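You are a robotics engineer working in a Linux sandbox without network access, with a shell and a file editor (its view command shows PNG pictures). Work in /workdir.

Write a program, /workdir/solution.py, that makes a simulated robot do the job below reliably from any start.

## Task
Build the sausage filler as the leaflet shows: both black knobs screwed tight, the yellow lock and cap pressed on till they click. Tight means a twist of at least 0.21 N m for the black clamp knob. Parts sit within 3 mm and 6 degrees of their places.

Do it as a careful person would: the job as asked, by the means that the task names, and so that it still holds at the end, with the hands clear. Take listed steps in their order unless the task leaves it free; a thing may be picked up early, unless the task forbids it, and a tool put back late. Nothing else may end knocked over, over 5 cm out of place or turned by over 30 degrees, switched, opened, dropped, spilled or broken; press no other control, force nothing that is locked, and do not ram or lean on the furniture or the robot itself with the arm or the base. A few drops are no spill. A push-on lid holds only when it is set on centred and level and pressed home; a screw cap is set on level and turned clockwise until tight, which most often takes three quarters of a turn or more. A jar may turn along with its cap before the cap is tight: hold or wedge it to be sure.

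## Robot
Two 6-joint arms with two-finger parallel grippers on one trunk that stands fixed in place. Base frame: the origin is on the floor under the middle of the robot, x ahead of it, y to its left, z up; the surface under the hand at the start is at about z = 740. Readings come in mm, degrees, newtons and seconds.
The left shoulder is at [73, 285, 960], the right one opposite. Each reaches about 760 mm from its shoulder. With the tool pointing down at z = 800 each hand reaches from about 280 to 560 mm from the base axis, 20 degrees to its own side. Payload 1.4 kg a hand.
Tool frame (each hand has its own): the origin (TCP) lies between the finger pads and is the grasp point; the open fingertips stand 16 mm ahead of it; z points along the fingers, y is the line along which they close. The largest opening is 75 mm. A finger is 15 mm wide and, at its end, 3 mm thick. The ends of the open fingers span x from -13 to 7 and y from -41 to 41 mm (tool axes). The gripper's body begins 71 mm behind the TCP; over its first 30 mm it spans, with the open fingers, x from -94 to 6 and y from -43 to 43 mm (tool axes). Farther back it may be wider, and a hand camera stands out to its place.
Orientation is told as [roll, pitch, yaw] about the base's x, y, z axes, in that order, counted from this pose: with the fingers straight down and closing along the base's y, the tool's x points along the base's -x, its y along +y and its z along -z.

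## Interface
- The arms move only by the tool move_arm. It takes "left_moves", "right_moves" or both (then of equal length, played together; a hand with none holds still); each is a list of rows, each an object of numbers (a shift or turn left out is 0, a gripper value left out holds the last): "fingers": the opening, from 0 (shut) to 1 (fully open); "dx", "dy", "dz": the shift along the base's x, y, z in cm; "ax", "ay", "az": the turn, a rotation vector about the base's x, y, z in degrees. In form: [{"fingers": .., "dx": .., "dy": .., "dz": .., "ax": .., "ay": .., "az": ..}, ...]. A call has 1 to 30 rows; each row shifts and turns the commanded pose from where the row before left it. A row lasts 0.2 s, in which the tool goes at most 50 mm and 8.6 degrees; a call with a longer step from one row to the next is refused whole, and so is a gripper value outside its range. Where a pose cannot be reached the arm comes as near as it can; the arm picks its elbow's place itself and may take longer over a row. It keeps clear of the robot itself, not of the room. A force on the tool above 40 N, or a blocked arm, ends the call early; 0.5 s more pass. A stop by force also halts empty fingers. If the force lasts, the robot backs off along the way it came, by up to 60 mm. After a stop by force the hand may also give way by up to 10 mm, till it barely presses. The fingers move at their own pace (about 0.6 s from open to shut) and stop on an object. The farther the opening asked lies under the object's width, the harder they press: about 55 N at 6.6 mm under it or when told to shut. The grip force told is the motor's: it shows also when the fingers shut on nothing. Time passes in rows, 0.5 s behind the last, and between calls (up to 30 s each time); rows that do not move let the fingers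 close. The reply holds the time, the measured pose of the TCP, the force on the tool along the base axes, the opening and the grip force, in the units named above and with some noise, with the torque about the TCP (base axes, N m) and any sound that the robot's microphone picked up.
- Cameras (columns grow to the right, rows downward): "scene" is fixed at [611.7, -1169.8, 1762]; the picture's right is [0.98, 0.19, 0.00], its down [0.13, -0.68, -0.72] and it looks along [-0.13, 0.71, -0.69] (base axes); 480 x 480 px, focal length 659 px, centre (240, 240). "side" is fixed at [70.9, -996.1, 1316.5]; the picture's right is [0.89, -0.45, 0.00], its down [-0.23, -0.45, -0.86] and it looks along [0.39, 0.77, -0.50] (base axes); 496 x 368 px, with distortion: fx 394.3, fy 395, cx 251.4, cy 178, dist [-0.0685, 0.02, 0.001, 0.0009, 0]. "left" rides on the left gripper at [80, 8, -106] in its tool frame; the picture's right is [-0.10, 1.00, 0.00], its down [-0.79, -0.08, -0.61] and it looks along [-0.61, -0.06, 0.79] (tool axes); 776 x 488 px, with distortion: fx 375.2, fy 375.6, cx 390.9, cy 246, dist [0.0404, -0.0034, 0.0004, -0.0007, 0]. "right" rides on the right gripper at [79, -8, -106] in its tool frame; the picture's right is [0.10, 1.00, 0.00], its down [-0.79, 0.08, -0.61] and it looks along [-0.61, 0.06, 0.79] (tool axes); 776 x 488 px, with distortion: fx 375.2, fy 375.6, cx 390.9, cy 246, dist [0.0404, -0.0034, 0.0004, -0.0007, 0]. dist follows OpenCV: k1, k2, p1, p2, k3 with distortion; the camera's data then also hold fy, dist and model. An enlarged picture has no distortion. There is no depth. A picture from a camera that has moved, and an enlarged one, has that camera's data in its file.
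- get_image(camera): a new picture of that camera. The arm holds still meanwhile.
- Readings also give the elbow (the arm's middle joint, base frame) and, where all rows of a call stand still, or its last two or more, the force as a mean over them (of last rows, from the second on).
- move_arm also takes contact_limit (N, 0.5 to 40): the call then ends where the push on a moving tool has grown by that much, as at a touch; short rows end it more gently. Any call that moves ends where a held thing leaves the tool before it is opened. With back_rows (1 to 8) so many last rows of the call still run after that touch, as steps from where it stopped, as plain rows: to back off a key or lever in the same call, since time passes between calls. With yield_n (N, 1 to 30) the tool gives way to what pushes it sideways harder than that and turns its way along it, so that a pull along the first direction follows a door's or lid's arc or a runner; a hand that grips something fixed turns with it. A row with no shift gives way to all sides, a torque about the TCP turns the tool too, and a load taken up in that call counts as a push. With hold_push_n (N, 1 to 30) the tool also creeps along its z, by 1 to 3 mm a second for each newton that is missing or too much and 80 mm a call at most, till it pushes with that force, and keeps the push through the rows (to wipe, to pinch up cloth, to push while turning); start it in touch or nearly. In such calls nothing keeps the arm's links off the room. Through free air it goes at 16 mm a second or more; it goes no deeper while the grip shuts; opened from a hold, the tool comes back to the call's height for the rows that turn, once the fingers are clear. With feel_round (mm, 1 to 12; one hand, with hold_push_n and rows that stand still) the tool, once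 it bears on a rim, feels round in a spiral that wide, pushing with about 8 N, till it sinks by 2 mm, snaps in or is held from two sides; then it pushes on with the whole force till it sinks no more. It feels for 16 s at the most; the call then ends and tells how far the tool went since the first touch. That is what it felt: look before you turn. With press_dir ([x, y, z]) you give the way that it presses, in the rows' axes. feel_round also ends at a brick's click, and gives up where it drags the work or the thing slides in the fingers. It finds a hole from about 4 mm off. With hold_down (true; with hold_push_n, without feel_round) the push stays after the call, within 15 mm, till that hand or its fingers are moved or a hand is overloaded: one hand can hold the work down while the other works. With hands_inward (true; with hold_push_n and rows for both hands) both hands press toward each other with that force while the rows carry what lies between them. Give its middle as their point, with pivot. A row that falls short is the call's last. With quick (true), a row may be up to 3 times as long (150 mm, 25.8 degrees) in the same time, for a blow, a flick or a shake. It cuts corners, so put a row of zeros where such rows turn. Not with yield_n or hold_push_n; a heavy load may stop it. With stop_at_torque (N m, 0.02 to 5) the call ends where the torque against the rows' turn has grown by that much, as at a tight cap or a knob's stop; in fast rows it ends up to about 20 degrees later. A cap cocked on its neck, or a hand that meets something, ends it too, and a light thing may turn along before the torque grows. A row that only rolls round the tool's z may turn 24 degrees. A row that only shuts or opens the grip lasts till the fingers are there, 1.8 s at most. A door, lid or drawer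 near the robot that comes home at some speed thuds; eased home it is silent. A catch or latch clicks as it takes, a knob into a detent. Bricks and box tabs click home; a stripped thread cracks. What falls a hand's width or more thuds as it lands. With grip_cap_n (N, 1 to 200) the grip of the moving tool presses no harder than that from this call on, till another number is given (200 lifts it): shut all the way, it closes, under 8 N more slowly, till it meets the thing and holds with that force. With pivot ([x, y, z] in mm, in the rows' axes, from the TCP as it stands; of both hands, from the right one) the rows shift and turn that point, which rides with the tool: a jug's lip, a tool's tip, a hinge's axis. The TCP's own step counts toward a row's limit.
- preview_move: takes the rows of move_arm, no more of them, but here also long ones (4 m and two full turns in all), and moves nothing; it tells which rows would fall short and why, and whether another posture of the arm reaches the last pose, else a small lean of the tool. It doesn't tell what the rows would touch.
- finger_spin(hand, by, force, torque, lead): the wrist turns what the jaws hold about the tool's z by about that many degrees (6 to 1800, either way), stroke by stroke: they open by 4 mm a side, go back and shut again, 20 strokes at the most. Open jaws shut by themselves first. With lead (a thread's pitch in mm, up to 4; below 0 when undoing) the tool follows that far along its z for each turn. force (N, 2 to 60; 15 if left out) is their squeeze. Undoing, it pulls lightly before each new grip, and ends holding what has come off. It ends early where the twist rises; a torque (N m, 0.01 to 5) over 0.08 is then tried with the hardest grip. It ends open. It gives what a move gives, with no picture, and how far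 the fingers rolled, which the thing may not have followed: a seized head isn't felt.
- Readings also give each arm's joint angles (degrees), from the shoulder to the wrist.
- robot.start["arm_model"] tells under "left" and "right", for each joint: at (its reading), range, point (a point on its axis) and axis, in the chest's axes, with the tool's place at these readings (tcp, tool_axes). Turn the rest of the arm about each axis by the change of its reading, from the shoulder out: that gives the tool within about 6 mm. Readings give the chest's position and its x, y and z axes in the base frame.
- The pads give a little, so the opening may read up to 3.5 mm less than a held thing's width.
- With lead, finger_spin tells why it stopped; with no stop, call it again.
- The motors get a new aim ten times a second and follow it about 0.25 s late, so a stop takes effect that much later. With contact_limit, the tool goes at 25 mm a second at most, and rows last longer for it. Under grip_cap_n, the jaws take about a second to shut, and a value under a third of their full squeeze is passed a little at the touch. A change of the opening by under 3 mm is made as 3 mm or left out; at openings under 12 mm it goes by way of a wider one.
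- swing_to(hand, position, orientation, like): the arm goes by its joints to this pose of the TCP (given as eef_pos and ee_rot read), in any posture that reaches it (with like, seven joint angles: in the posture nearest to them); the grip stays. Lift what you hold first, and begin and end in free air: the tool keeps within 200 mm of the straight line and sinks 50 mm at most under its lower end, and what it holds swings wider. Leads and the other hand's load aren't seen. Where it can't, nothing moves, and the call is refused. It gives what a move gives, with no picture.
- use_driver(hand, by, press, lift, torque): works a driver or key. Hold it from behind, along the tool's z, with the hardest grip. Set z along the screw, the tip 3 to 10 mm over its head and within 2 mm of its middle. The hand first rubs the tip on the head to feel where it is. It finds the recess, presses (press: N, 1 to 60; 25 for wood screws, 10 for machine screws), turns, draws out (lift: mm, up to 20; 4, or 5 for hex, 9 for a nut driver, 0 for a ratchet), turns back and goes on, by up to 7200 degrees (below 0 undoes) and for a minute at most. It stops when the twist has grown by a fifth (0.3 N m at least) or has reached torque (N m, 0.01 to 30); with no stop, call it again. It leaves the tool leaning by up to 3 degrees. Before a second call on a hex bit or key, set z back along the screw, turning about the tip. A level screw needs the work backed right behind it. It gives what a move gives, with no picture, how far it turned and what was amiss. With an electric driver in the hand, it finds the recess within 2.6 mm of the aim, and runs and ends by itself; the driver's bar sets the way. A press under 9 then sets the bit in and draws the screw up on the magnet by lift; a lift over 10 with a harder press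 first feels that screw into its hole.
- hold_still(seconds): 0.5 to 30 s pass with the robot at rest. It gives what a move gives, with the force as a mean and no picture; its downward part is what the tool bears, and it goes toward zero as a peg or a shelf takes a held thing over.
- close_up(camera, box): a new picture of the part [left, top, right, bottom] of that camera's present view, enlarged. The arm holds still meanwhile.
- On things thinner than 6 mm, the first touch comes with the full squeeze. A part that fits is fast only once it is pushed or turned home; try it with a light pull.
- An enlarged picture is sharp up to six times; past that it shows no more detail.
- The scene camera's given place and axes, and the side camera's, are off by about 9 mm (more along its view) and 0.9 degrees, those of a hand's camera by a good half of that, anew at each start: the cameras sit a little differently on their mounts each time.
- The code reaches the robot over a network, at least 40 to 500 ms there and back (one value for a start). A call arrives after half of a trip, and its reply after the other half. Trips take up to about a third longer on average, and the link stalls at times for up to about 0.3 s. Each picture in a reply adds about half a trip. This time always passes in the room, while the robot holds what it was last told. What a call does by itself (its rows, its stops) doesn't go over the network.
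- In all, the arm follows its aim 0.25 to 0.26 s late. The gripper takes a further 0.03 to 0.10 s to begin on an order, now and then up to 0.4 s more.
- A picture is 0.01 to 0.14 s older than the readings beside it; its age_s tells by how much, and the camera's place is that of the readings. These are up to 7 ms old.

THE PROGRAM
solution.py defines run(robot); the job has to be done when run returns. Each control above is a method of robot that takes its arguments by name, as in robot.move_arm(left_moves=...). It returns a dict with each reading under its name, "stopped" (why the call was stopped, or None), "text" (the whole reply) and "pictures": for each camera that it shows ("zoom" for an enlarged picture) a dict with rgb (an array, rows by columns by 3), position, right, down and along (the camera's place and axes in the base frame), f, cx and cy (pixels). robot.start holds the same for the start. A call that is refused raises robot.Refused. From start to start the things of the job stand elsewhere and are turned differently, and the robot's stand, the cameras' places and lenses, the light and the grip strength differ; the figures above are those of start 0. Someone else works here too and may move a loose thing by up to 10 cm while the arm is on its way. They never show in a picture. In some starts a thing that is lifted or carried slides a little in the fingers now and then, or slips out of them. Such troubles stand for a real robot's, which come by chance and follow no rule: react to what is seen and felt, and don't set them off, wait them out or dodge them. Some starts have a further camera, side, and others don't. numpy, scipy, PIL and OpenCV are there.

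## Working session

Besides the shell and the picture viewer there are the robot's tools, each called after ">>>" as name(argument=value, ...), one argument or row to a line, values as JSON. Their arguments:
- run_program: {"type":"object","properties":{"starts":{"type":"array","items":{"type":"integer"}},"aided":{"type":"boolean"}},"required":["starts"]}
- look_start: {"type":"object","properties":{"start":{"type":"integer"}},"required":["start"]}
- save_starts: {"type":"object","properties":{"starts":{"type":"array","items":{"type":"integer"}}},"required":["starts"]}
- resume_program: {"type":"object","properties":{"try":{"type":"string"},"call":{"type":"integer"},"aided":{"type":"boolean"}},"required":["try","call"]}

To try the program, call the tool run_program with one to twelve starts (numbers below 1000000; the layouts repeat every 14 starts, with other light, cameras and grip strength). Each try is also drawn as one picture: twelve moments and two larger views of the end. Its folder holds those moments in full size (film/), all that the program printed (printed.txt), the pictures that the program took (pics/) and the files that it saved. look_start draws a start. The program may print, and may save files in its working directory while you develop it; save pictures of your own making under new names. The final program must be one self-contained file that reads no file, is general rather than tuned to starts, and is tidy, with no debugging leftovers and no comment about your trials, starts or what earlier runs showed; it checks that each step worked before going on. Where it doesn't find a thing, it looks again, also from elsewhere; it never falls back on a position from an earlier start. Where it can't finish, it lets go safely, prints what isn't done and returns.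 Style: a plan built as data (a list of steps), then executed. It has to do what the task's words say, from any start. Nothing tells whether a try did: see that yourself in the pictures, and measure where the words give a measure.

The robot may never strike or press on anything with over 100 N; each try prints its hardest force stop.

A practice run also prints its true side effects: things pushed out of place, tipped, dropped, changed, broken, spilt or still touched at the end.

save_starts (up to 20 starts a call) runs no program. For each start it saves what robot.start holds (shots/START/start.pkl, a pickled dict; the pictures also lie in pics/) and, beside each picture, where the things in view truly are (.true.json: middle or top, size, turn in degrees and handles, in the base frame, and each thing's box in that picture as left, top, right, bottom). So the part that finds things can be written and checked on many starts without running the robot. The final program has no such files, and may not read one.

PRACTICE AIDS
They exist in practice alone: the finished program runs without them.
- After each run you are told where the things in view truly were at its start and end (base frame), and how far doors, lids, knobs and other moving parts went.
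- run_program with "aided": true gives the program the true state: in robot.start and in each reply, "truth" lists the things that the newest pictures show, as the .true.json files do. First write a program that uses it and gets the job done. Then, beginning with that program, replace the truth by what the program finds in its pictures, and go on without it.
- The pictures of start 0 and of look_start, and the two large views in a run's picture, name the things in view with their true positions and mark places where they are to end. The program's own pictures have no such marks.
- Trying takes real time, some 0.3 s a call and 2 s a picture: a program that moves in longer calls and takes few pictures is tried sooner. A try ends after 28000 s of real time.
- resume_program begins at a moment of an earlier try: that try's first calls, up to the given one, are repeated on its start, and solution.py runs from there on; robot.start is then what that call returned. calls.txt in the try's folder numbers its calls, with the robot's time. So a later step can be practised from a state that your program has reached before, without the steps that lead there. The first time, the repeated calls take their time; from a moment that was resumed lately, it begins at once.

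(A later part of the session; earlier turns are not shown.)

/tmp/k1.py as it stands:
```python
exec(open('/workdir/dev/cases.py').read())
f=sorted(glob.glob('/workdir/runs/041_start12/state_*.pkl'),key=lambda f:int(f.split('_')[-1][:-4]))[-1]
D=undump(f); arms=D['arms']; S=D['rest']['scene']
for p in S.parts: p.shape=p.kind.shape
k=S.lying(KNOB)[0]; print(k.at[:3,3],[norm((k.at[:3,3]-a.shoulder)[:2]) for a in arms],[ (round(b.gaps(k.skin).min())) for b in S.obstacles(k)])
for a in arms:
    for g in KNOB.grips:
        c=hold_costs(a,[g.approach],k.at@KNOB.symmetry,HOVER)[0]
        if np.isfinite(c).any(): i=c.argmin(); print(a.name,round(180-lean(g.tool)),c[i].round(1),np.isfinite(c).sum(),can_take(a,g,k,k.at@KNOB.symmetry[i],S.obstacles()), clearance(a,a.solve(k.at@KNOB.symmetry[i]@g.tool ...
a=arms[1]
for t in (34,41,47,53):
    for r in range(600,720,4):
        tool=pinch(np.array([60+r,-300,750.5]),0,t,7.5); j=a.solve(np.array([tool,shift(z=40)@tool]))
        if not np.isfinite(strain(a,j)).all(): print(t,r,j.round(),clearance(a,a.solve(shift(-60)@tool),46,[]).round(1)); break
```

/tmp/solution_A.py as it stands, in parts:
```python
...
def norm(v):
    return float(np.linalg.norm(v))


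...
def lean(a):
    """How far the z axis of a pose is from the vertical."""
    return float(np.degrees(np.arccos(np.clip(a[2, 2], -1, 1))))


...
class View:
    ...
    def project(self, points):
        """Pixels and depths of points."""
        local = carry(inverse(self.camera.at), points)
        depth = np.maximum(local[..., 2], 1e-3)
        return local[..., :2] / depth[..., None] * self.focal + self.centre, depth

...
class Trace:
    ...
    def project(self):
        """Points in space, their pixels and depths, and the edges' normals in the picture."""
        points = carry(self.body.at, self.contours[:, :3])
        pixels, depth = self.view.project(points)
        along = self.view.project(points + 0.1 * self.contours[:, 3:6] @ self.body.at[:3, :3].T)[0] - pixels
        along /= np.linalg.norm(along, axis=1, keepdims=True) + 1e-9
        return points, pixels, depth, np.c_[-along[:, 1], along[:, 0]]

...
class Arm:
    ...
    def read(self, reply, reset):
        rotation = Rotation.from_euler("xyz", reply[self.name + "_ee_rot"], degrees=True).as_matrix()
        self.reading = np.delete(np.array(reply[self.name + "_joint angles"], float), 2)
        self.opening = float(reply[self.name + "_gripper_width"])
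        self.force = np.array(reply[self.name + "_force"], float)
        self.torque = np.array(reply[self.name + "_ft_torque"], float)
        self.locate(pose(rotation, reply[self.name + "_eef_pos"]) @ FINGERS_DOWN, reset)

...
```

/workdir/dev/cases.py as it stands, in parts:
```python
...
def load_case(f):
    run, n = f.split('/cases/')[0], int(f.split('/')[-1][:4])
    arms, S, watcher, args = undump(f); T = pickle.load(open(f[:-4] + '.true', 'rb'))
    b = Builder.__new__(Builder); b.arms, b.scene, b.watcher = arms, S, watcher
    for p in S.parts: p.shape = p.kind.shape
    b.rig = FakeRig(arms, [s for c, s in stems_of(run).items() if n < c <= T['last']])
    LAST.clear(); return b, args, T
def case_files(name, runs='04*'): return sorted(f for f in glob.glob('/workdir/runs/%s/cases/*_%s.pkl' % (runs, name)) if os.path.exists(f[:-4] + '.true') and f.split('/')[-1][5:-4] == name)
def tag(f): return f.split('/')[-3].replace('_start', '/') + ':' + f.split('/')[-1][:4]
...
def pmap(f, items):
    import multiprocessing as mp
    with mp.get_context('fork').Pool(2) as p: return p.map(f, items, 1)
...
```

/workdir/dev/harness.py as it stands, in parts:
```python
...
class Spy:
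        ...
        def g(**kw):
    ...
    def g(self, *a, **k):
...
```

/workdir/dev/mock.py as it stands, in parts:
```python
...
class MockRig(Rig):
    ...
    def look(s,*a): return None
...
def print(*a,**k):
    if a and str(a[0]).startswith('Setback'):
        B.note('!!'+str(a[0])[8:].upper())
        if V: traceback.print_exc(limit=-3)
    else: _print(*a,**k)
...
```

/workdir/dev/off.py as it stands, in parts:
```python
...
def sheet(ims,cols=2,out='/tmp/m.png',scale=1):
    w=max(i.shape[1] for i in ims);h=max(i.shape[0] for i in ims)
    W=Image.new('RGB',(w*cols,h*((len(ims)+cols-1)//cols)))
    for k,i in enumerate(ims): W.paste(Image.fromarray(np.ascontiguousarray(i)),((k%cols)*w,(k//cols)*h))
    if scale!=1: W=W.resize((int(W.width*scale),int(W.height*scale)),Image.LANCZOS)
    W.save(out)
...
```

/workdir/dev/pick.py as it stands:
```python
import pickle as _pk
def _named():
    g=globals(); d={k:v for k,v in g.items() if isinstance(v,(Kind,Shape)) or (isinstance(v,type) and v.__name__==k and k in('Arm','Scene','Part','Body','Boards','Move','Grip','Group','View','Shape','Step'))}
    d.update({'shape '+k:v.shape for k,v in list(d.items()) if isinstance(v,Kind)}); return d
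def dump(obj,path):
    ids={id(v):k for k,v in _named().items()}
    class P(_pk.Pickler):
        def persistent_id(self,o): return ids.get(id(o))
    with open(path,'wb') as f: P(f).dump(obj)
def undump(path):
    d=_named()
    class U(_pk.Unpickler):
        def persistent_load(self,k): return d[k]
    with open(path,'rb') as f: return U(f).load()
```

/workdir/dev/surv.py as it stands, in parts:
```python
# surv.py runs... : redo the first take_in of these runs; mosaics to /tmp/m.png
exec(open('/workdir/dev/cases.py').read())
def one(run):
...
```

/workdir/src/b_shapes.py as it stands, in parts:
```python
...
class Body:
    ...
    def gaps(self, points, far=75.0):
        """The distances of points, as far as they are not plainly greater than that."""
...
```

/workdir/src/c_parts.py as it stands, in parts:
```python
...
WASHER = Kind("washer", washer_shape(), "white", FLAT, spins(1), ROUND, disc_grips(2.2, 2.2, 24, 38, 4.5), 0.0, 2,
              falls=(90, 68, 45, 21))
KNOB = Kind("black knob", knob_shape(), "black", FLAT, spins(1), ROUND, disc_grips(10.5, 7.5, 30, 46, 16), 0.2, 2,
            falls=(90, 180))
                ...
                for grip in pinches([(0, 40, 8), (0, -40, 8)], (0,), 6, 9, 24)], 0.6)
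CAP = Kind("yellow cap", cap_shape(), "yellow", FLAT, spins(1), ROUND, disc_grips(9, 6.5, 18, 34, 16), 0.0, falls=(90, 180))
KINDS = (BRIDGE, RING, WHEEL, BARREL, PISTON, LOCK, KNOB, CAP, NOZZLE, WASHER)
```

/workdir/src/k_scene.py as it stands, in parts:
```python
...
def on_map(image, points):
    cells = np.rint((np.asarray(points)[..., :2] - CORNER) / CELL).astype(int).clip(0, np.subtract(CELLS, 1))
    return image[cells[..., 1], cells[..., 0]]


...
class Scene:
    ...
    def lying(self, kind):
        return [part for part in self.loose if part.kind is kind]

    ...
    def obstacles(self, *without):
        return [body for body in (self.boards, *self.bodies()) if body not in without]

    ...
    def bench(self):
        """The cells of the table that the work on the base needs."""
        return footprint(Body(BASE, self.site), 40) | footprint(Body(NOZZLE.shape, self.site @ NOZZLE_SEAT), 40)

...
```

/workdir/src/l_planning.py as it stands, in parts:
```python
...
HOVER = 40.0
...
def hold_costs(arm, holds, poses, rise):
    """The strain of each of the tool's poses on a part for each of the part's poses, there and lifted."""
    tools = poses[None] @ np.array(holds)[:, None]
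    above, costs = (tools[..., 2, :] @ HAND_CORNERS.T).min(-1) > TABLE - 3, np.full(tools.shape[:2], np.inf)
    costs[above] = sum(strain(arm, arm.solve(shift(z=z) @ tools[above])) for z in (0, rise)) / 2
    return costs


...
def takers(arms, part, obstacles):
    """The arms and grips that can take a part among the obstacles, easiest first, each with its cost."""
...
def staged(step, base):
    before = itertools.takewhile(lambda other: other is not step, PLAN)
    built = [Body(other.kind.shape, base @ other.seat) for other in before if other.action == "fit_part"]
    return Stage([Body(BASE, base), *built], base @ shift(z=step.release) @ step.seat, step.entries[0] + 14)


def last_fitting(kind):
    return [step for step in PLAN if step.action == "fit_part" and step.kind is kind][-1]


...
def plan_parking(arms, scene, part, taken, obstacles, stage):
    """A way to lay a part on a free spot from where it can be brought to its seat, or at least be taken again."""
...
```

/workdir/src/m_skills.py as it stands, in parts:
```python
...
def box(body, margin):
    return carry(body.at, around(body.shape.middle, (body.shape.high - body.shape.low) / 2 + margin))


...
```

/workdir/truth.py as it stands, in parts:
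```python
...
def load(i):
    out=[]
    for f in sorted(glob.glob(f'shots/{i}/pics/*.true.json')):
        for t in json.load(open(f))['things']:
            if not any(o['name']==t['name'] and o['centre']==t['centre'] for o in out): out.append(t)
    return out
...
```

```bash
cd /workdir; export OMP_NUM_THREADS=1 OPENBLAS_NUM_THREADS=1; cat > /tmp/p4.py <<'EOF'
exec(open('/workdir/dev/cases.py').read())
fs=case_files('sight','050*')
def kindof(f):
    arms,S,w,args=undump(f); return args[1].kind.name, args[-1], pickle.load(open(f[:-4]+'.true','rb'))['tilt'], lean(args[1].at)
K=dict(zip(fs,pmap(kindof,fs)))
pickle.dump(K,open('/tmp/K050.pkl','wb'))
from collections import Counter
print(Counter((k[0],k[1],str(k[2])) for k in K.values()))
def pick(name,t,n): return [f for f in fs if K[f][0]==name and K[f][1]>10 and K[f][2]==t][:n]
P=pick('black knob',0,4)+pick('black knob',180,8)+pick('black knob',90,6)+pick('yellow cap',0,4)+pick('yellow cap',180,2)+pick('yellow cap',90,6)
def one(f):
    b,args,T=load_case(f); arm,part=args[:2]; v=b.rig.look(arm,box(part,16))
    mid=T['abs'] if T['abs'] is not None else part.middle
    px=v.project(part.middle)[0]; r=28*v.focal[0]/norm(part.middle-v.eye)
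    im=np.exp(v.tone)-25; im=np.clip(255*(im/(140 if part.kind is KNOB else 255))**0.6,0,255).astype(np.uint8)
    M=np.array([[-110/r,0,110+110*px[0]/r],[0,-110/r,110+110*px[1]/r]]); im=cv2.warpAffine(im,M,(220,220))
    cv2.putText(im,'%s %s'%(tag(f)[4:],T['tilt']),(2,12),0,.42,(255,0,0),1)
    return im
ims=pmap(one,P); sheet(ims,6)
EOF
rm -f /tmp/m.png; time python3 /tmp/p4.py
```

```text
Counter({('black knob', 16, '90'): 31, ('washer', 16, '0'): 23, ('black knob', 16, '0'): 16, ('yellow cap', 16, '87'): 15, ('washer', 16, 'None'): 15, ('black knob', 5, '90'): 14, ('washer', 5, '0'): 14, ('black knob', 16, 'None'): 14, ('black knob', 16, '180'): 13, ('black knob', 5, '0'): 11, ('yellow cap', 16, 'None'): 9, ('washer', 16, '90'): 8, ('yellow cap', 16, '0'): 7, ('black knob', 5, 'None'): 6, ('yellow cap', 5, '0'): 5, ('black knob', 5, '180'): 5, ('washer', 5, 'None'): 5, ('yellow cap', 5, '87'): 5, ('yellow cap', 5, 'None'): 3, ('washer', 5, '90'): 3, ('barrel', 16, 'None'): 2, ('barrel', 5, 'None'): 1, ('yellow cap', 16, '180'): 1})
real	0m2.196s
user	0m2.307s
sys	0m0.319s
```

View /tmp/m.png

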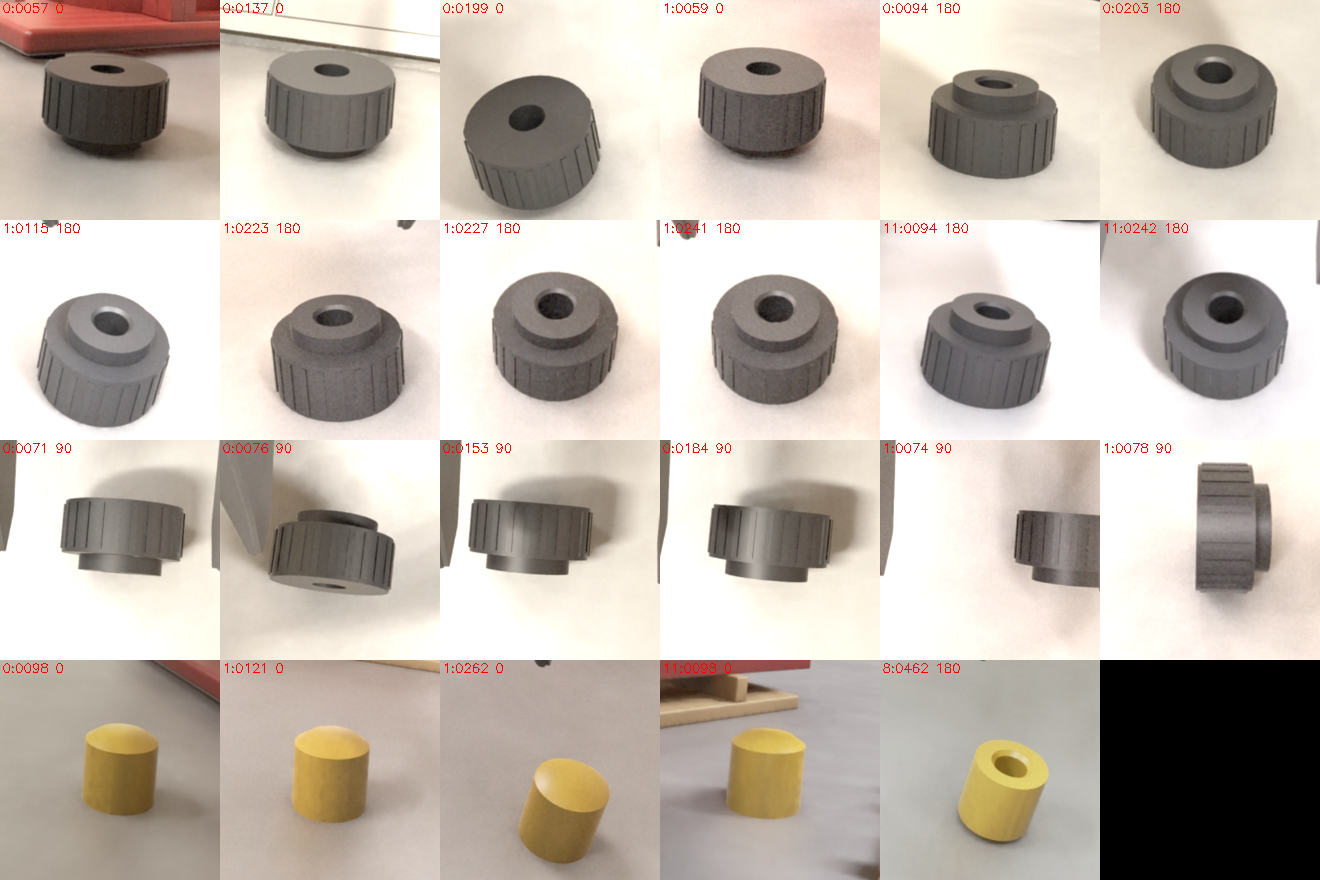

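```bash
cd /workdir; grep -n -E 'park|!!!!|####|sight .*washer|take' runs/050_start11/log.txt | sed -n '30,62p' | cut -c1-230; echo; grep -n -E 'park washer|!!!!|####|sight .*washer|take washer' runs/050_start0/log.txt | cut -c1-230 | tail -32
```

```text
139: 214  534.4  take black knob Move(left tilt 40->22 cost 6.2 rough)
150: 229  594.5  =take -> True opening 28.9
157: 237  616.0 park black knob
158: 237  616.0  take black knob Move(right tilt 10->10 cost 1.3)
171: 252  645.6  =take -> True opening 28.9
178: 259  658.6 park yellow cap
179: 259  658.6  take yellow cap Move(right tilt 10->10 cost 1.5)
183: 263  666.8  =take -> False opening 33.9
184: 263  666.8  take yellow cap Move(right tilt 30->36 cost 6.1 rough)
195: 275  690.9  =take -> True opening 16.8
202: 282  710.2 park washer
203: 282  710.2 !!!! Setback: the washer cannot be moved park < guarded
209: 314  774.2 park washer
210: 314  774.2 !!!! Setback: the washer cannot be moved park < guarded
214: 340  826.4 park washer
215: 340  826.4 !!!! Setback: the washer cannot be moved park < guarded
219: 366  878.6 park washer
220: 366  878.6 !!!! Setback: the washer cannot be moved park < guarded
224: 392  930.8 park washer
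225: 392  930.8 !!!! Setback: the washer cannot be moved park < guarded
229: 418  985.8 park washer
230: 418  985.8 !!!! Setback: the washer cannot be moved park < guarded
234: 444 1037.8 park washer
235: 444 1037.8 !!!! Setback: the washer cannot be moved park < guarded
239: 470 1089.1 park washer
240: 470 1089.1 !!!! Setback: the washer cannot be moved park < guarded
244: 496 1147.3 park washer
245: 496 1147.3 !!!! Setback: the washer cannot be moved park < guarded
251: 524 1201.8 park washer
252: 524 1201.8 !!!! Setback: the washer cannot be moved park < guarded
256: 550 1255.7 park washer
257: 550 1255.7 !!!! Setback: the washer cannot be moved park < guarded
263: 578 1310.3 park washer

3:  54  113.4 #### checkpoint before step 1 cpu 31
58: 114  267.8 take washer Move(right tilt 53->37 cost 4.7)
61: 119  280.6  sight right washer 16 -> True sup 0.47/98 err [ 0.5 -4.4  1.9] on base est [ -71.7 -362.9    3.9] true [ -68.3 -360.5    2. ] tilt 0.0/0 yaw -60.0/117.0
63: 121  285.2  sight right washer 5 -> True sup 0.96/98 err [ 0.1 -4.3  1.6] on base est [ -72.1 -363.1    3.6] true [ -68.3 -360.5    2. ] tilt 0.0/0 yaw -60.0/117.0
75: 134  313.1  sight right washer 16 -> True sup 0.40/109 err [-1.7 -5.   0.9] on base est [ -71.9 -387.7   11.9] true [ -66.7 -383.9   11. ] tilt 90.0/90 yaw -164.3/106.0
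96: 157  382.1 #### checkpoint before step 2 cpu 59
99: 180  418.0 #### truth [('washer', 0, [453.0, -368.0, 742.0]), ('washer', 90, [310.0, -445.0, 751.0]), ('p knob', 180, [537.0, -568.0, 748.0]), ('p knob', 90, [311.0, -156.0, 754.0]), ('le cap', 87, [383.0, -204.0, 749.0])]
164: 249  591.8 park washer
165: 249  591.8 !!!! Setback: the washer cannot be moved park < guarded
173: 283  646.3 park washer
174: 283  646.3 !!!! Setback: the washer cannot be moved park < guarded
178: 309  712.5 park washer
179: 309  712.5 !!!! Setback: the washer cannot be moved park < guarded
185: 337  778.4 park washer
186: 337  778.4  take washer Move(right tilt 22->38 cost 5.6 rough)
189: 341  813.6   sight right washer 16 -> True sup 0.41/111 no truth
191: 343  816.9   sight right washer 5 -> True sup 0.91/97 no truth
203: 356  843.2   sight right washer 16 -> True sup 0.51/107 no truth
204: 356  843.2 park washer
205: 356  843.2  take washer Move(right tilt 10->10 cost 1.3)
208: 359  852.5   sight right washer 16 -> True sup 0.99/108 no truth
210: 361  856.3   sight right washer 5 -> True sup 0.99/108 no truth
222: 373  876.1   sight right washer 16 -> True sup 0.99/107 no truth
```

```bash
cd /workdir; cat dev/mk.sh; cat dev/mock.py 2>/dev/null | head -120; ls dev
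```

```text
#!/bin/bash
# mk.sh [-q] args...: mock on two cores
cd /workdir; export OMP_NUM_THREADS=1 OPENBLAS_NUM_THREADS=1; F=""; if [ "$1" = -q ]; then F=-q; shift; fi
printf '%s\n' "$@" | xargs -P 2 -I{} python3 dev/mock.py $F {} 2>&1 | sort -n -s
# kinematic mock: python3 dev/mock.py [-v] layout[:seed] ...   (seed>0 scatters some parts)
exec(open('dev/off.py').read()); exec(open('dev/pick.py').read()); exec(open('dev/top.py').read())
import traceback
ATTEMPTS=2; V='-v' in sys.argv
class R: 
    class Refused(Exception): pass
class MockRig(Rig):
    def __init__(s,arms): s.arms,s.robot,s.clicked,s.rows,s.width=arms,R,False,0,0
    def put(s,arm,q):
        arm.sensed=arm.reading=q-arm.offsets; arm.aim=arm.sensed.copy(); arm.force=np.zeros(3); arm.torque=np.array([0,0,.5])
        if arm.held: arm.held.at=arm.tool@arm.grip
    def follow(s,paths,pace=35.,rest=3,free=True,force=(0,0,0),**o):
        for arm,p in paths.items():
            assert np.isfinite(p).all(),'nan path'
            s.rows+=len(paced([arm.side],[p],pace)[0])+rest+3; s.put(arm,p[-1])
        if norm(force)>14: s.clicked=True
        if 'stop_at_torque' in o: s.strokes=getattr(s,'strokes',0)+1; return s.strokes%3>0
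        return True
    def regain(s,arm): arm.astray=False
    def send(s,aims,rest=0,**o): return True
    def fingers(s,arm,gap,**o):
        s.rows+=6; arm.opening=gap if s.width is None else s.width; s.width=None; return True
    def look(s,*a): return None
class Mock(Builder):
    def __init__(s,arms,scene): s.rig=MockRig(arms); s.arms,s.scene,s.watcher,s.move,s.out=arms,scene,None,None,[]; s.rig.width=None; s.troubles=(Setback,)
    def survey(s,step): pass
    def look_round(s): pass
    def sight(s,arm,part,*a):
        if part.kind.small and part.kind.falls:
            l=lean(part.at); to=0 if l<50 else 90 if l<135 else 180
            if abs(l-to)>5:
                yaw=bearing(part.at[:,2]); part.stance=part.at=shift(*part.middle[:2],TABLE)@turn('z',yaw+NOISE.normal(0,10))@part.kind.tipped(to); s.note('>%d'%to)
        return True
    def sight_held(s,*a): return True
    def sight_square(s,*a): pass
    def sight_work(s,*a): return True
    def compare(s,*a,**k): return True
    def left_at_work(s,*a): return None
    def inspect(s,arm,part,guesses): part.at=guesses[-1]; return True
    def overlook(s,arm):
        s.scene.move_base(s.scene.base.at@nudged(np.eye(4),NOISE.normal(0,(5,5,0,0,0,4)))); s.note('@(%.0f,%.0f|%.0f)'%(*s.scene.base.at[:2,3],bearing(s.scene.base.at[:,0])))
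        s.rig.put(arm,rest_posture(arm))
    def note(s,t):
        s.out.append(t)
        if V: print('   ',t,'cpu %.1f'%time.process_time(),flush=True)
    def take(s,part,move):
        f=s.rig.fingers; g=move.grip
        def fingers(arm,gap,**o):
            if gap==0 or (g.opening<g.width and gap==g.width+12): s.rig.width=g.width-1.5
            return f(arm,gap,**o)
        s.spread(move.arm,g.opening); s.rig.fingers=fingers
        try: return Builder.take(s,part,move)
        finally: del s.rig.fingers
    def lay_down(s,move,hold): s.note('park %s(%s %.1f)'%(move.arm.held.kind.name.split()[-1],move.arm.name[0],move.cost)); Builder.lay_down(s,move,hold)
    def insert(s,arm,step,seat):
        m=s.move; s.note('%s %s%.0f>%.0f c%.1f'%(step.kind.name.split()[-1],arm.name[0],180-lean(m.source@m.grip.tool),180-lean(m.goal@m.grip.tool),m.cost)); r=Builder.insert(s,arm,step,seat)
        if not s.watcher: s.note('NOWATCH')
        return r
    def pull(s,arm,tools,draw):
        s.note('pull %s %.0f'%(arm.name[0],norm((tools[-2]-tools[1])[:3,3]))); s.spread(arm,34); s.rig.width=7; Builder.pull(s,arm,tools,draw)
    def come_over(s,arm,*a):
        r=Builder.come_over(s,arm,*a); return r
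    def tighten(s,step):
        f=s.rig.fingers; knob=s.scene.part_on(step.seat)
        arm,tools=plan_strokes(s.arms,s.scene.base.at@knob.place,s.scene.obstacles(knob)); s.note('turn %s%d'%(arm.name[0],5*len(tools))); s.spread(arm,46)
        for a in s.arms:
            if a is not arm: s.spread(a,0)
        def fingers(arm,gap,**o):
            if gap==0: s.rig.width=28.5
            return f(arm,gap,**o)
        s.rig.fingers=fingers
        try: Builder.tighten(s,step)
        finally: del s.rig.fingers
_print=print
def print(*a,**k):
    if a and str(a[0]).startswith('Setback'):
        B.note('!!'+str(a[0])[8:].upper())
        if V: traceback.print_exc(limit=-3)
    else: _print(*a,**k)
def scatter_parts(S,rng):
    # a new layout in the same room: the base and the loose parts anywhere on the table within reach
    def fits(b,others,lim):
        r=min(norm(b.middle[:2]-(60,300*s)) for s in (1,-1))
        return r<lim and b.middle[0]>200 and on_map(S.room,b.skin).min()>12 and all(not (footprint(b,14)&footprint(o,0)).any() for o in others)
    done=[p for p in S.parts if p.kind.perch]
    for b in [S.base]+[p for p in S.parts if not p.kind.perch]:
        at=b.at.copy()
        for k in range(3000):
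            d=shift(*(at[:2,3]+rng.normal(0,60+k/10,2)))@turn('z',rng.uniform(0,360)); b.at=d@shift(*-at[:2,3])@at
            if fits(b,done,640 if b is S.base else 690) and (b is not S.base or b.middle[0]>370): break
        done.append(b)
for arg in [a for a in sys.argv[1:] if a[0]!='-']:
    st,seed=map(int,(arg+':0').split(':')[:2]); CHANCE=np.random.default_rng(abs(seed)); NOISE=np.random.default_rng(abs(seed)+1)
    arms,S=undump(f'dev/scene{st}.pkl'); t0=time.process_time(); costs=[(g,g.cost) for k in KINDS for g in k.grips]
    for p in S.parts:
        p.place=p.seat=None; p.stance=on_rest(p.kind)[0]; p.shape=p.kind.shape; p.lay(p.at)
    if st==5: S.lying(WASHER)[1].at[:2,3]=(640,-335)
    S.wood=S.boards.away<0 if st<14 else S.wood; S.map_boards(arms)
    if seed>0: scatter_parts(S,NOISE)
    S.planned=None
    if os.environ.get('FALL'):
        for p in S.parts:
            if p.kind.small and p.kind.falls or p.kind is PISTON and os.environ['FALL']=='2':
                p.stance=p.at=shift(*p.middle[:2],TABLE)@turn('z',NOISE.uniform(0,360))@p.kind.tipped(NOISE.choice(p.kind.falls[:1 if p.kind is WASHER else 2]))
    B=Mock(arms,S); ims=[topview(S,scale=.5,title=arg)]
    for a in arms: a.held=None; a.astray=False; a.opening=0; a.lag=USUAL_LAG.copy(); B.rig.put(a,rest_posture(a))
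    ok=True
    if os.environ.get('BASE'):
        x,y,w=eval(os.environ['BASE']); S.move_base(shift(x,y,TABLE)@turn('z',w)); B.place_base=lambda step: None
    for k,step in enumerate(PLAN):
        if not B.do(step): ok=False; break
        if step.action=='place_base': ims.append(topview(S,scale=.5))
    if not ok: dump((arms,S,k),f'/tmp/fail_{st}_{seed}.pkl')
    ims.append(topview(S,scale=.5)); sheet(ims,1,f'/tmp/mock_{st}_{seed}.png')
    out=[t for i,t in enumerate(B.out) if i==0 or t!=B.out[i-1]]
    if '-q' in sys.argv: out=[t for t in out if t.startswith(('!!','NOW','@'))]+['%d parks'%sum(t.startswith('park') for t in out)]
    print(arg,'OK' if ok else 'FAIL %s'%step,'cpu %.0f sim %.0f:'%(time.process_time()-t0,B.rig.rows*.2),', '.join(out),flush=True)
    for g,c in costs: g.cost=c
basefit.py
cal011.pkl
cal012.pkl
cams006.pkl
cams006b.pkl
cases.py
diag.py
dims.py
e1.py
e10.py
e11.py
e2.py
e3.py
e4.py
e5.py
e6.py
e7.py
e8.py
e9.py
fingerfit.py
fkerr.py
fkerr2.py
frames.py
harness.py
kin.py
lagshow.py
layouts.pkl
lg.sh
lib0.py
mk.sh
mock.py
off.py
pick.py
replay.py
scene0.pkl
scene1.pkl
scene10.pkl
scene11.pkl
scene12.pkl
scene13.pkl
scene2.pkl
scene3.pkl
scene4.pkl
scene5.pkl
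scene6.pkl
scene61.pkl
scene7.pkl
scene8.pkl
scene9.pkl
sceneb0.pkl
sceneb1.pkl
sceneb10.pkl
sceneb11.pkl
sceneb12.pkl
sceneb13.pkl
sceneb2.pkl
sceneb3.pkl
sceneb4.pkl
sceneb5.pkl
sceneb6.pkl
sceneb7.pkl
sceneb8.pkl
sceneb9.pkl
sight012.pkl
sub.py
surv.py
t1.py
t10.py
t11.py
t12.py
t13.py
t14.py
t15.py
t2.py
t3.py
t4.py
t5.py
t6.py
t7.py
t8.py
t9.py
t_meet.py
top.py
traces.py
x1.py
x2.py
x3.py
x4.py
x5.py
x6.py
x7.py
x8.py
x9.py
```

```bash
cd /workdir; export OMP_NUM_THREADS=1 OPENBLAS_NUM_THREADS=1; grep '#### truth' runs/050_start11/log.txt | cut -c1-260; cat > /tmp/p5.py <<'EOF'
exec(open('/workdir/dev/cases.py').read())
for run,n in (('050_start11',282),('050_start0',249)):
    f=[f for f in case_files('sight',run) if int(f.split('/')[-1][:4])<n][-1]
    b,args,T=load_case(f); S=b.scene
    for a in b.arms: a.held=None
    w=[p for p in S.lying(WASHER) if p.toppled][0]
    print(tag(f),w.middle,lean(w.at),'axis',w.at[:3,2], 'room',on_map(S.room,w.middle),'wood',on_map(S.boards.away,w.middle))
    print(' near',[(getattr(getattr(o,'kind',None),'name','x'),round(o.gaps(w.skin).min())) for o in S.obstacles(w) if o.gaps(w.skin).min()<80])
    tk=list(takers(b.arms,w,S.obstacles())); print(' takers',[(a.name,round(180-lean(w.at@g.tool)),round(c,1)) for a,g,c in tk][:20])
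    tk=list(takers(b.arms,w,[])); print(' free takers',len(tk))
    grips=WASHER.grips
    for a in b.arms:
        c=hold_costs(a,[g.approach for g in grips],w.at@WASHER.symmetry,HOVER); print(a.name,np.isfinite(c).sum(1))
    print(plan_parking(b.arms,S,w,S.bench(),S.obstacles(),staged(last_fitting(WASHER),S.site)) is not None)
EOF
python3 /tmp/p5.py
```

```text
 214  534.4 #### truth [('washer', 0, [534.0, -494.0, 742.0]), ('washer', 90, [349.0, -564.0, 751.0]), ('p knob', 180, [284.0, -566.0, 748.0]), ('p knob', 90, [272.0, -96.0, 754.0]), ('le cap', 87, [258.0, -484.0, 749.0])]Traceback (most recent call last):
  File "/tmp/p5.py", line 7, in <module>
    print(tag(f),w.middle,lean(w.at),'axis',w.at[:3,2], 'room',on_map(S.room,w.middle),'wood',on_map(S.boards.away,w.middle))
                                                               ~~~~~~^^^^^^^^^^^^^^^^^
  File "/workdir/src/k_scene.py", line 12, in on_map
    return image[cells[..., 1], cells[..., 0]]
           ~~~~~^^^^^^^^^^^^^^^^^^^^^^^^^^^^^^
TypeError: 'NoneType' object is not subscriptable
```

```bash
cd /workdir; export OMP_NUM_THREADS=1 OPENBLAS_NUM_THREADS=1; sed -i "s|    for a in b.arms: a.held=None|    for a in b.arms: a.held=None\n    S0=undump(sorted(glob.glob('/workdir/runs/%s/state_*.pkl'%run))[0])['rest']['scene']; S.room,S.wood,S.boards=S0.room,S0.wood,S0.boards|" /tmp/p5.py; python3 /tmp/p5.py
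```

```text
050/11:0281 [ 681.9 -276.9  751.9] 90.0 axis [-0.1 -1.   0. ] room 6.0 wood 370.52716
 near [('x', 6)]
 takers []
 free takers 0
left [0 0 0 0 0 0 0 0 0 0 0 0 0 0 0 0 0 0 0 0 0 0 0 0 0 0 0 0 0 0 0 0 0 0 0 0 0 0 0 0 0 0 0 0 0 0 0 0]
right [0 0 0 0 0 0 0 0 0 0 0 0 0 0 0 2 2 3 3 3 3 3 2 2 0 0 0 0 0 0 0 0 0 0 0 0 0 0 1 3 3 3 3 3 3 3 3 0]
False
050/0:0248 [677.8 155.9 751.9] 90.0 axis [0.4 0.9 0. ] room 161.81396 wood 210.60156
 near [('barrel', 0)]
 takers []
 free takers 0
left [0 0 0 0 0 0 0 0 0 0 0 0 0 0 0 1 1 3 3 3 3 3 3 3 1 0 0 0 0 0 0 0 0 0 0 0 0 1 2 3 3 3 3 3 2 1 0 0]
right [0 0 0 0 0 0 0 0 0 0 0 0 0 0 0 0 0 0 0 0 0 0 0 0 0 0 0 0 0 0 0 0 0 0 0 0 0 0 0 0 0 0 0 0 0 0 0 0]
False
```

```bash
cd /workdir; ls runs/050_start11/cases | sed 's/^[0-9]*_//' | sort | uniq -c; cat dev/traces.py | cut -c1-260; cat src/j_survey.py
```

```text
     17 look_round.pkl
     17 look_round.true
     31 sight.pkl
     31 sight.true
     10 sight_held.pkl
     10 sight_held.true
for n in ('do','survey','fetch','park','lay_down','insert','fit_part','press','tighten','place_base','back_out'): trace(n)
trace('drive', lambda s, arm, *a: state(arm), True)
trace('glide', moved, True)
trace('settle', moved, True)
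trace('take', lambda s, part, move: 'opening %.1f' % move.arm.opening)
trace('sight', lambda s, arm, part, *a: shown('sight') + ' ' + tell(s, part), True)
trace('sight_held', lambda s, arm, *a: shown('held') + ' open %.1f ' % arm.opening + tell(s, arm.held).split(' on base')[0] + ' tilt %.1f' % lean(arm.held.at), True)
def shown4(tag):
    views, bodies, others, r = LAST['fit']
    ims = [cv2.resize(drawn_on(v, bodies, others), (776, 488)) for v in views]; ims += [ims[0] * 0] * (4 - len(ims))
    cv2.imwrite('ov/%04d_%s.jpg' % (SPY[0].n, tag), np.vstack([np.hstack(ims[:2]), np.hstack(ims[2:])]))
    return 'sup ' + ' '.join('%.2f/%d' % x for x in r)
trace('compare', lambda s, arm, part, *a: shown4('cmp') + ' ' + rel(s, part), True)
trace('let_go', None, True)
trace('engage', lambda s, arm, seat, *a: 'offset %s' % s.offset(arm.held, seat))
trace('lower', lambda s, arm, seat, *a: 'offset %s' % s.offset(arm.held, seat))
trace('sight_work', lambda s, arm, *a: shown('work') + ' ' + base_err(s), True)
trace('wring', lambda s, arm, *a: 'Tz %.2f' % arm.torque[2], True)
trace('pull', lambda s, *a: base_err(s))
trace('overlook', lambda s, *a: base_err(s), True)
def scene_report(s, *a):
    S = s.scene
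    return base_err(s) + ' at %s yaw %.0f lacks %s' % (S.base.at[:2, 3], bearing(S.base.at[:, 0]), [k.name for k in KINDS if S.lacks(k)])
trace('look_round', scene_report)
trace('watch', lambda s, *a: brief(s.watcher), True)
_follow = Rig.follow
def follow(self, paths, pace=35.0, *a, **k):
    r = _follow(self, paths, pace, *a, **k)
    for arm, p in paths.items():
        if pace == 2 and len(p) == 2: log('dip', 'miss', between(arm.tool, arm.tools(p[-1])), 'dq', (arm.joints - p[0]).round(2).tolist(), 'F', arm.force.round())
    return r
Rig.follow = follow
trace('sidle', lambda s, arm, seat, *a: 'offset %s' % s.offset(arm.held, seat))
trace('stir', lambda s, arm, seat: 'offset %s F %s' % (s.offset(arm.held, seat), arm.force.round()), True)
trace('nudge'); trace('square_up')
trace('sight_square', lambda s, arm, part, *a: shown('square') + ' yaw %.1f true %s' % (bearing(part.at[:, 0]) % 90, true_of('piston')['yaw'] % 90), True)
def hue_report(s, arm, part, *a):
    out = []
    for v in LAST['fit'][0]:
        mask = hue_mask(v, part.kind.hue); skin = part.skin[:300]; others = [*arm.hand(), *s.scene.bodies()]
        px = v.project(skin[v.sees(skin, others)])[0].astype(int)
        out.append('%.2f/%d' % (mask[px[:, 1], px[:, 0]].mean() if len(px) else 0, len(px)))
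    return 'hue ' + ' '.join(out)
trace('inspect', hue_report, True)
for n in ('clear_bench', 'left_at_work', 'bring', 'uncover', 'grasp'): trace(n)

# ---- cases for offline work
OLDLOG = globals().get('OLDLOG')
def nums(s): return np.array(re.findall(r'-?\d+\.?\d*', s), float)
def truth_of(self, name, part):
    if OLDLOG is None:
        b = true_base(); t = part is not None and true_of(NAMES[part.kind.name], part.middle)
        return dict(base=b if b is not None and len(b) else None, abs=np.array(t['centre']) if t else None, tilt=t.get('tilt') if t else None, yaw=t['yaw'] if t else None)
    l = [l for l in OLDLOG.get(SPY[0].n, []) if re.match(r'\s*\d+\s+[\d.]+\s+=?%s ' % name, l) and ('->' in l or 'base err' in l)]
    out = dict(base=None, abs=None, tilt=None, yaw=None)
    if not l: return out
    l = l[-1]; m = re.search(r'base (?:err )?\[([^\]]*)\]', l)
    if m and name != 'sight':
        e = nums(m[1]); e = e[[0, 1, 2, 5]] if len(e) == 6 else e; at = self.scene.base.at
        out['base'] = shift(*(at[:3, 3] - e[:3])) @ turn('z', bearing(at[:, 0]) - e[3])
    m = re.search(r'tilt [\d.]+/(\d+) yaw -?[\d.]+/(-?[\d.]+)', l)
    if m: out['tilt'], out['yaw'] = float(m[1]), float(m[2]) + (bearing(out['base'][:, 0]) if name == 'compare' else 0)
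    m = re.search(r'true \[([^\]]*)\]', l)
    if name == 'compare' and m: out['abs'] = carry(out['base'], nums(m[1]))
    m = re.search(r' err \[([^\]]*)\]', l)
    if name in ('sight', 'sight_held') and m: out['abs'] = part.middle - nums(m[1])
    return out
def record(name):
    f = getattr(Builder, name)
    def g(self, *a, **k):
        if self.scene is None or LAST.get('recording'): return f(self, *a, **k)
        os.makedirs('cases', exist_ok=True); n = SPY[0].n; S = copy.copy(self.scene)
        if name != 'look_round': S.room = S.boards = None
        args = [len(x) if isinstance(x, list) else x for x in a]
        stem = 'cases/%04d_%s' % (n, name)
        dump((self.arms, S, self.watcher, args), stem + '.pkl'); LAST['recording'] = True
        try: r = f(self, *a, **k)
        finally: LAST['recording'] = False
        part = a[1] if name in ('sight', 'compare') else a[0].held if name == 'sight_held' else None
        try: pickle.dump(dict(truth_of(self, name, part), last=SPY[0].n, result=r), open(stem + '.true', 'wb'))
        except Exception as e: log('RECORD', repr(e))
        return r
    setattr(Builder, name, g)
for n in ('sight', 'sight_held', 'compare', 'sight_work', 'overlook', 'look_round'): record(n)


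# ---------------------------------------------------------------- the first look round

SURVEY = ((35, 220, 0, -45), (35, 400, 7, 45), (10, 440, 12, 45), (0, 330, 4, 0), (-10, 440, 12, -45),
          (-35, 400, 7, -45), (-35, 220, 0, 45))
SWEEP_OFFSETS = itertools.cycle((9, -9, 2, 6, -5))
CLEAR_HEIGHT = 972.0


def around(point, size):
    return np.asarray(point) + size * np.array(list(itertools.product((-1, 1), repeat=3)))


def vantages(arm, point, distances, tilts, count=2500, aims=((0, -0.3), (0, -0.3))):
    """Postures from which the hand's camera has the point in view, somewhere between two aims in its picture."""
    turned = (turns(2, CHANCE.uniform(-110, 110, count)) @ turns(1, -CHANCE.uniform(*tilts, count))
              @ FINGERS_DOWN[:3, :3] @ turns(0, CHANCE.uniform(-25, 25, count)))
    rays = np.c_[CHANCE.uniform(*aims, (count, 2)), np.ones(count)]
    rays *= CHANCE.uniform(*distances, (count, 1)) / np.linalg.norm(rays, axis=1, keepdims=True)
    tools = np.tile(np.eye(4), (count, 1, 1))
    tools[:, :3, :3] = turned
    tools[:, :3, 3] = point - (turned @ carry(arm.mount, rays)[..., None])[..., 0]
    joints = arm.solve(tools)
    return joints[(headroom(joints) > 10) & (tools[:, 0, 3] > 240) & (tools[:, 1, 3] * arm.side > -150)]


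def stays_high(arm, goal):
    tools = arm.tools(np.linspace(arm.joints, goal, 9))
    lowest = (tools[:, 2:3, :3] @ hand_skin(arm.opening)[::5].T + tools[:, 2:3, 3:]).min((1, 2))
    return lowest[-1] > CLEAR_HEIGHT and lowest.min() > min(CLEAR_HEIGHT - 15, lowest[0] - 1)


def rest_posture(arm):
    return arm.posture(45 * arm.side, 230, 6, -30 * arm.side, 1030)


def measure_cameras(rig):
    """Finds where each camera sits on its hand, and shuts the fingers out of its way."""
    pictures = {arm: [] for arm in rig.arms}
    for posture in ((0, 230, -3, 0), (10, 300, 2, 0), SURVEY[0]):
        rig.swing({arm: arm.posture(*posture) for arm in rig.arms})
        for arm in rig.arms:
            pictures[arm].append(rig.picture(arm))
    for arm in rig.arms:
        fit_mount(arm, pictures[arm])
        rig.fingers(arm, 0)


def sweep(rig, offset=0.0, height=990.0):
    """Pictures of the whole table, each with its arm and that arm's readings."""
    shots = []
    for swing, radius, tilt, twist in SURVEY:
        rig.swing({arm: arm.posture(swing + offset, radius, tilt + (height - 990) / 4.5, twist, height) for arm in rig.arms})
        pictures = [rig.picture(arm) for arm in rig.arms]
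        shots += [(arm, arm.sensed, picture) for arm, picture in zip(rig.arms, pictures)]
    rig.swing({arm: rest_posture(arm) for arm in rig.arms})
    return shots


def view_of(shot):
    arm, sensed, picture = shot
    then = copy.copy(arm)
    then.sensed, then.opening = sensed, 0.0
    return then.view(picture)


def levelled(at):
    return shift(*at[:2, 3], TABLE) @ turn("z", bearing(at[:, 0]))


def spot_base(shots, work=None):
    """The base's pose: that of the large red patch that has its shape most plainly."""
    patches = []
    for k, shot in enumerate(shots):
        view = view_of(shot)
        _, _, stats, middles = cv2.connectedComponentsWithStats(hue_mask(view, "red").astype(np.uint8))
        for area, ray in zip(stats[1:, cv2.CC_STAT_AREA], view.rays(middles[1:])):
            depth = (TABLE + 35 - view.eye[2]) / min(ray[2], -1e-6)
            if depth < 700 and area * (depth / view.focal[0]) ** 2 > 5000:
                patches.append((area * depth, k, (view.eye + depth * ray)[:2]))
    best = (0.6, None)
    for _, k, spot in sorted(patches, key=lambda patch: -patch[0])[:8]:
        if best[0] < 0.8:
            view = view_of(shots[k])
            support, camera = sight_base(view, spot, work)
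            if support > best[0]:
                best = (support, levelled(view.camera.at @ inverse(camera)))
    if best[1] is None:
        raise Setback("the base is not to be seen")
    return best[1]


def calibrate_on_base(rig, spot):
    """Looks at the base from many postures to learn the arms' errors. Gives the base's pose."""
    middle, sightings = np.r_[spot, TABLE + 50], []
    for arm in rig.arms:
        choices, used, good = vantages(arm, middle, (280, 600), (-45, 25)), [arm.joints], 0
        for _ in range(8):
            novelty = np.min([np.linalg.norm((choices - q) * (1, 1, 0.5, 1, 1.5, 0.7), axis=1) for q in used], 0)
            goal = next((choices[k] for k in np.argsort(-novelty) if stays_high(arm, choices[k])), None)
            if goal is None or good == 4:
                break
            used.append(goal)
            rig.swing({arm: goal})
            support, camera = sight_base(rig.look(arm, around(middle, 85)), spot)
            if support > 0.74:
                sightings.append((arm, arm.sensed, camera))
                good += 1
        if good < 2:
            raise Setback(f"the {arm.name} hand's camera cannot make out the base")
        rig.swing({arm: arm.posture(0, 280, 8, 0, 1020)})
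        rig.swing({arm: rest_posture(arm)})
    return calibrate(rig.arms, sightings)
```

```bash
cd /workdir; grep -l look_round dev/*.py /tmp/*.py; cat src/i_rig.py; grep -n "def locate" -A16 src/e_arm.py; grep -n "def view" -A10 src/e_arm.py
```

```text
dev/mock.py
dev/traces.py
dev/x7.py
/tmp/k2.py
/tmp/l1.py
/tmp/solution_A.py
/tmp/t1.py


# ---------------------------------------------------------------- the robot's controls

class Rig:
    """The robot with both arms, driven by joint paths."""

    def __init__(self, robot):
        self.robot = robot
        self.arms = [Arm(name, robot.start) for name in ("left", "right")]
        self.clicked = False

    def other(self, arm):
        return self.arms[arm is self.arms[0]]

    def call(self, control, moving, **arguments):
        """Runs a control and takes in its readings. Tells whether it ran to its end."""
        reply = getattr(self.robot, control)(**arguments)
        ended = not reply["stopped"] and not re.search("commanded pose is now|out of reach", reply["text"])
        for arm in self.arms:
            arm.read(reply, arm in moving and not ended)
        self.clicked |= bool(re.search("heard:.*(click|snap)", reply["text"]))
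        for arm in moving:
            if arm.held and "left the tool" in reply["text"]:
                raise Setback(f"the {arm.held.kind.name} has slipped from the fingers")
        return ended

    def regain(self, arm):
        """Sets the arm's aim anew: it drifts near the joints' limits, and after a stop it is known only roughly."""
        told = chain(arm.side, arm.aim)[0] @ FINGERS_DOWN
        with contextlib.suppress(self.robot.Refused):
            arm.astray = not self.call("swing_to", [arm], hand=arm.name, position=told[:3, 3].tolist(),
                                       orientation=Rotation.from_matrix(told[:3, :3]).as_euler("xyz", degrees=True).tolist(),
                                       like=np.insert(arm.aim, 2, 0).tolist())

    def send(self, aims, rest=0, **options):
        """Leads arms through their aims together and lets them rest for some rows."""
        rows = {arm: arm.rows(path) for arm, path in aims.items()}
        count = max(map(len, rows.values())) + rest
        for arm, path in aims.items():
            rows[arm] += [{}] * (count - len(rows[arm]))
            arm.aim = path[-1]
        return all(self.call("move_arm", aims, **{arm.name + "_moves": rows[arm][k:k + 30] for arm in aims}, **options)
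                   for k in range(0, count, 30))

    def follow(self, paths, pace=35.0, rest=3, free=True, force=(0, 0, 0), **options):
        """Leads arms along joint paths; free tells that they touch nothing."""
        spread = paced([arm.side for arm in paths], list(paths.values()), pace)
        ended = self.send({arm: arm.aims(path, force) for arm, path in zip(paths, spread)}, rest, **options)
        for arm in paths:
            if free and not arm.astray:
                arm.learn()
        return ended

    def swing(self, goals, rest=3):
        """Leads arms together straight to these joint angles."""
        return self.follow({arm: np.linspace(arm.joints, goal, 40) for arm, goal in goals.items()}, rest=rest)

    def fingers(self, arm, gap, **options):
        row = {"fingers": float(np.clip(gap / WIDEST, 0, 1))}
        return self.call("move_arm", [arm], **{arm.name + "_moves": [row]}, **options)

    def picture(self, arm, points=None):
        """A picture of the hand's camera, enlarged as far as it still holds these points."""
        zoom = 1.0
        if points is not None:
            local = carry(inverse(arm.tool @ arm.mount), points)
            focal, centre, size = arm.lens
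            pixels = (local[:, :2] / np.maximum(local[:, 2:], 20) * focal + centre).clip(0, size)
            zoom = min(5.0, (size / (np.ptp(pixels, axis=0) + 30)).min())
        if zoom < 1.25:
            picture = self.robot.get_image(camera=arm.name)["pictures"][arm.name]
        else:
            half = size / zoom / 2
            middle = ((pixels.min(0) + pixels.max(0)) / 2).clip(half, size - half)
            picture = self.robot.close_up(camera=arm.name, box=np.r_[middle - half, middle + half].tolist())["pictures"]["zoom"]
        arm.locate(camera_pose(picture) @ inverse(arm.told_mount))
        return picture

    def look(self, arm, points=None):
        picture = self.picture(arm, points)
        return arm.view(picture)
110:    def locate(self, told_tool, reset=False):
111-        reading = solve(self.side, told_tool)
112-        if np.isfinite(reading).all():
113-            self.reading = reading
114-        if reset:
115-            self.aim, self.push, self.astray = self.reading.copy(), np.zeros(6), True
116-        self.sensed = self.reading + BACKLASH * np.clip((self.reading - self.aim + self.push) / (0.8 * PLAY), -1, 1)
117-        if self.held is not None:
118-            self.held.at = self.tool @ self.grip
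119-
120-    def hold(self, part, at):
121-        """Takes the part to be in the fingers at that pose, turned about a round part's axis as before."""
122-        if part.kind.symmetry is ROUND:
123-            at = at @ turn("z", bearing((inverse(at) @ part.at)[:, 0]))
124-        self.held, self.grip, part.at = part, inverse(self.tool) @ at, at
125-
126-    @property
157:    def view(self, picture):
158-        view = View(picture, Body(None, self.tool @ self.mount))
159-        view.screen(self.hand())
160-        return view
161-
162-    def rates(self, joints, point):
163-        """How a point given in the tool's axes moves with each joint, in mm a degree."""
164-        moved = self.tools(joints[..., None, :] + NUDGES)
165-        places = moved[..., :3, :3] @ point + moved[..., :3, 3]
166-        return (places[..., 1:, :] - places[..., :1, :]) / 0.01
167-
```

```bash
cd /workdir; cat /tmp/l1.py; cat /tmp/k2.py | head -40
```

```text
exec(open('/workdir/dev/cases.py').read())
for f in case_files('look_round'):
    b,args,T=load_case(f); pics=b.rig.pics; shots=[]
    for k,p in enumerate(pics):
        arm=b.arms[k%2]; arm.locate(camera_pose(p)@inverse(arm.told_mount),True); shots.append((arm,arm.sensed,p))
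    out=[]; _s=sight_base; t0=time.time()
    def sight_base(view,spot,shape):
        s,c=_s(view,spot,shape); out.append('%.2f:%s'%(s,between(b.scene.base.at,view.camera.at@inverse(c))[[0,1,5]].round().astype(int)) if c is not None else '0'); return 0,c
    try: spot_base(shots,b.scene.work().shape)
    except Setback: pass
    sight_base=_s
    print(tag(f),len(b.scene.built),' '.join(out).replace('  ',' '),'%.0fs'%(time.time()-t0))
exec("\n".join(open("/tmp/k1.py").read().split("\n")[:4])); k=S.lying(KNOB)[0]
print(S.leaflet.at[:3,3],bearing(S.leaflet.at[:,0]),carry(inverse(S.leaflet.at),k.at[:3,3]))
b,args,T=load_case('/workdir/runs/041_start12/cases/0796_look_round.pkl'); vs=[]
for i,p in enumerate(b.rig.pics):
    arm=b.arms[i%2]; arm.locate(camera_pose(p)@inverse(arm.told_mount),True); arm.opening=0; v=arm.view(p)
    if v.sees(k.skin[:20]).all(): vs.append((norm(v.eye-k.middle),i,v))
L=Body(Shape(LEAFLET.solids,[outline([(0,-210,0),(0,210,0),(132,210,264),(132,-210,264)])]),S.leaflet.at)
sheet([overlay(v,[k,L]) for _,_,v in sorted(vs)[:2]],2,scale=.9)
```

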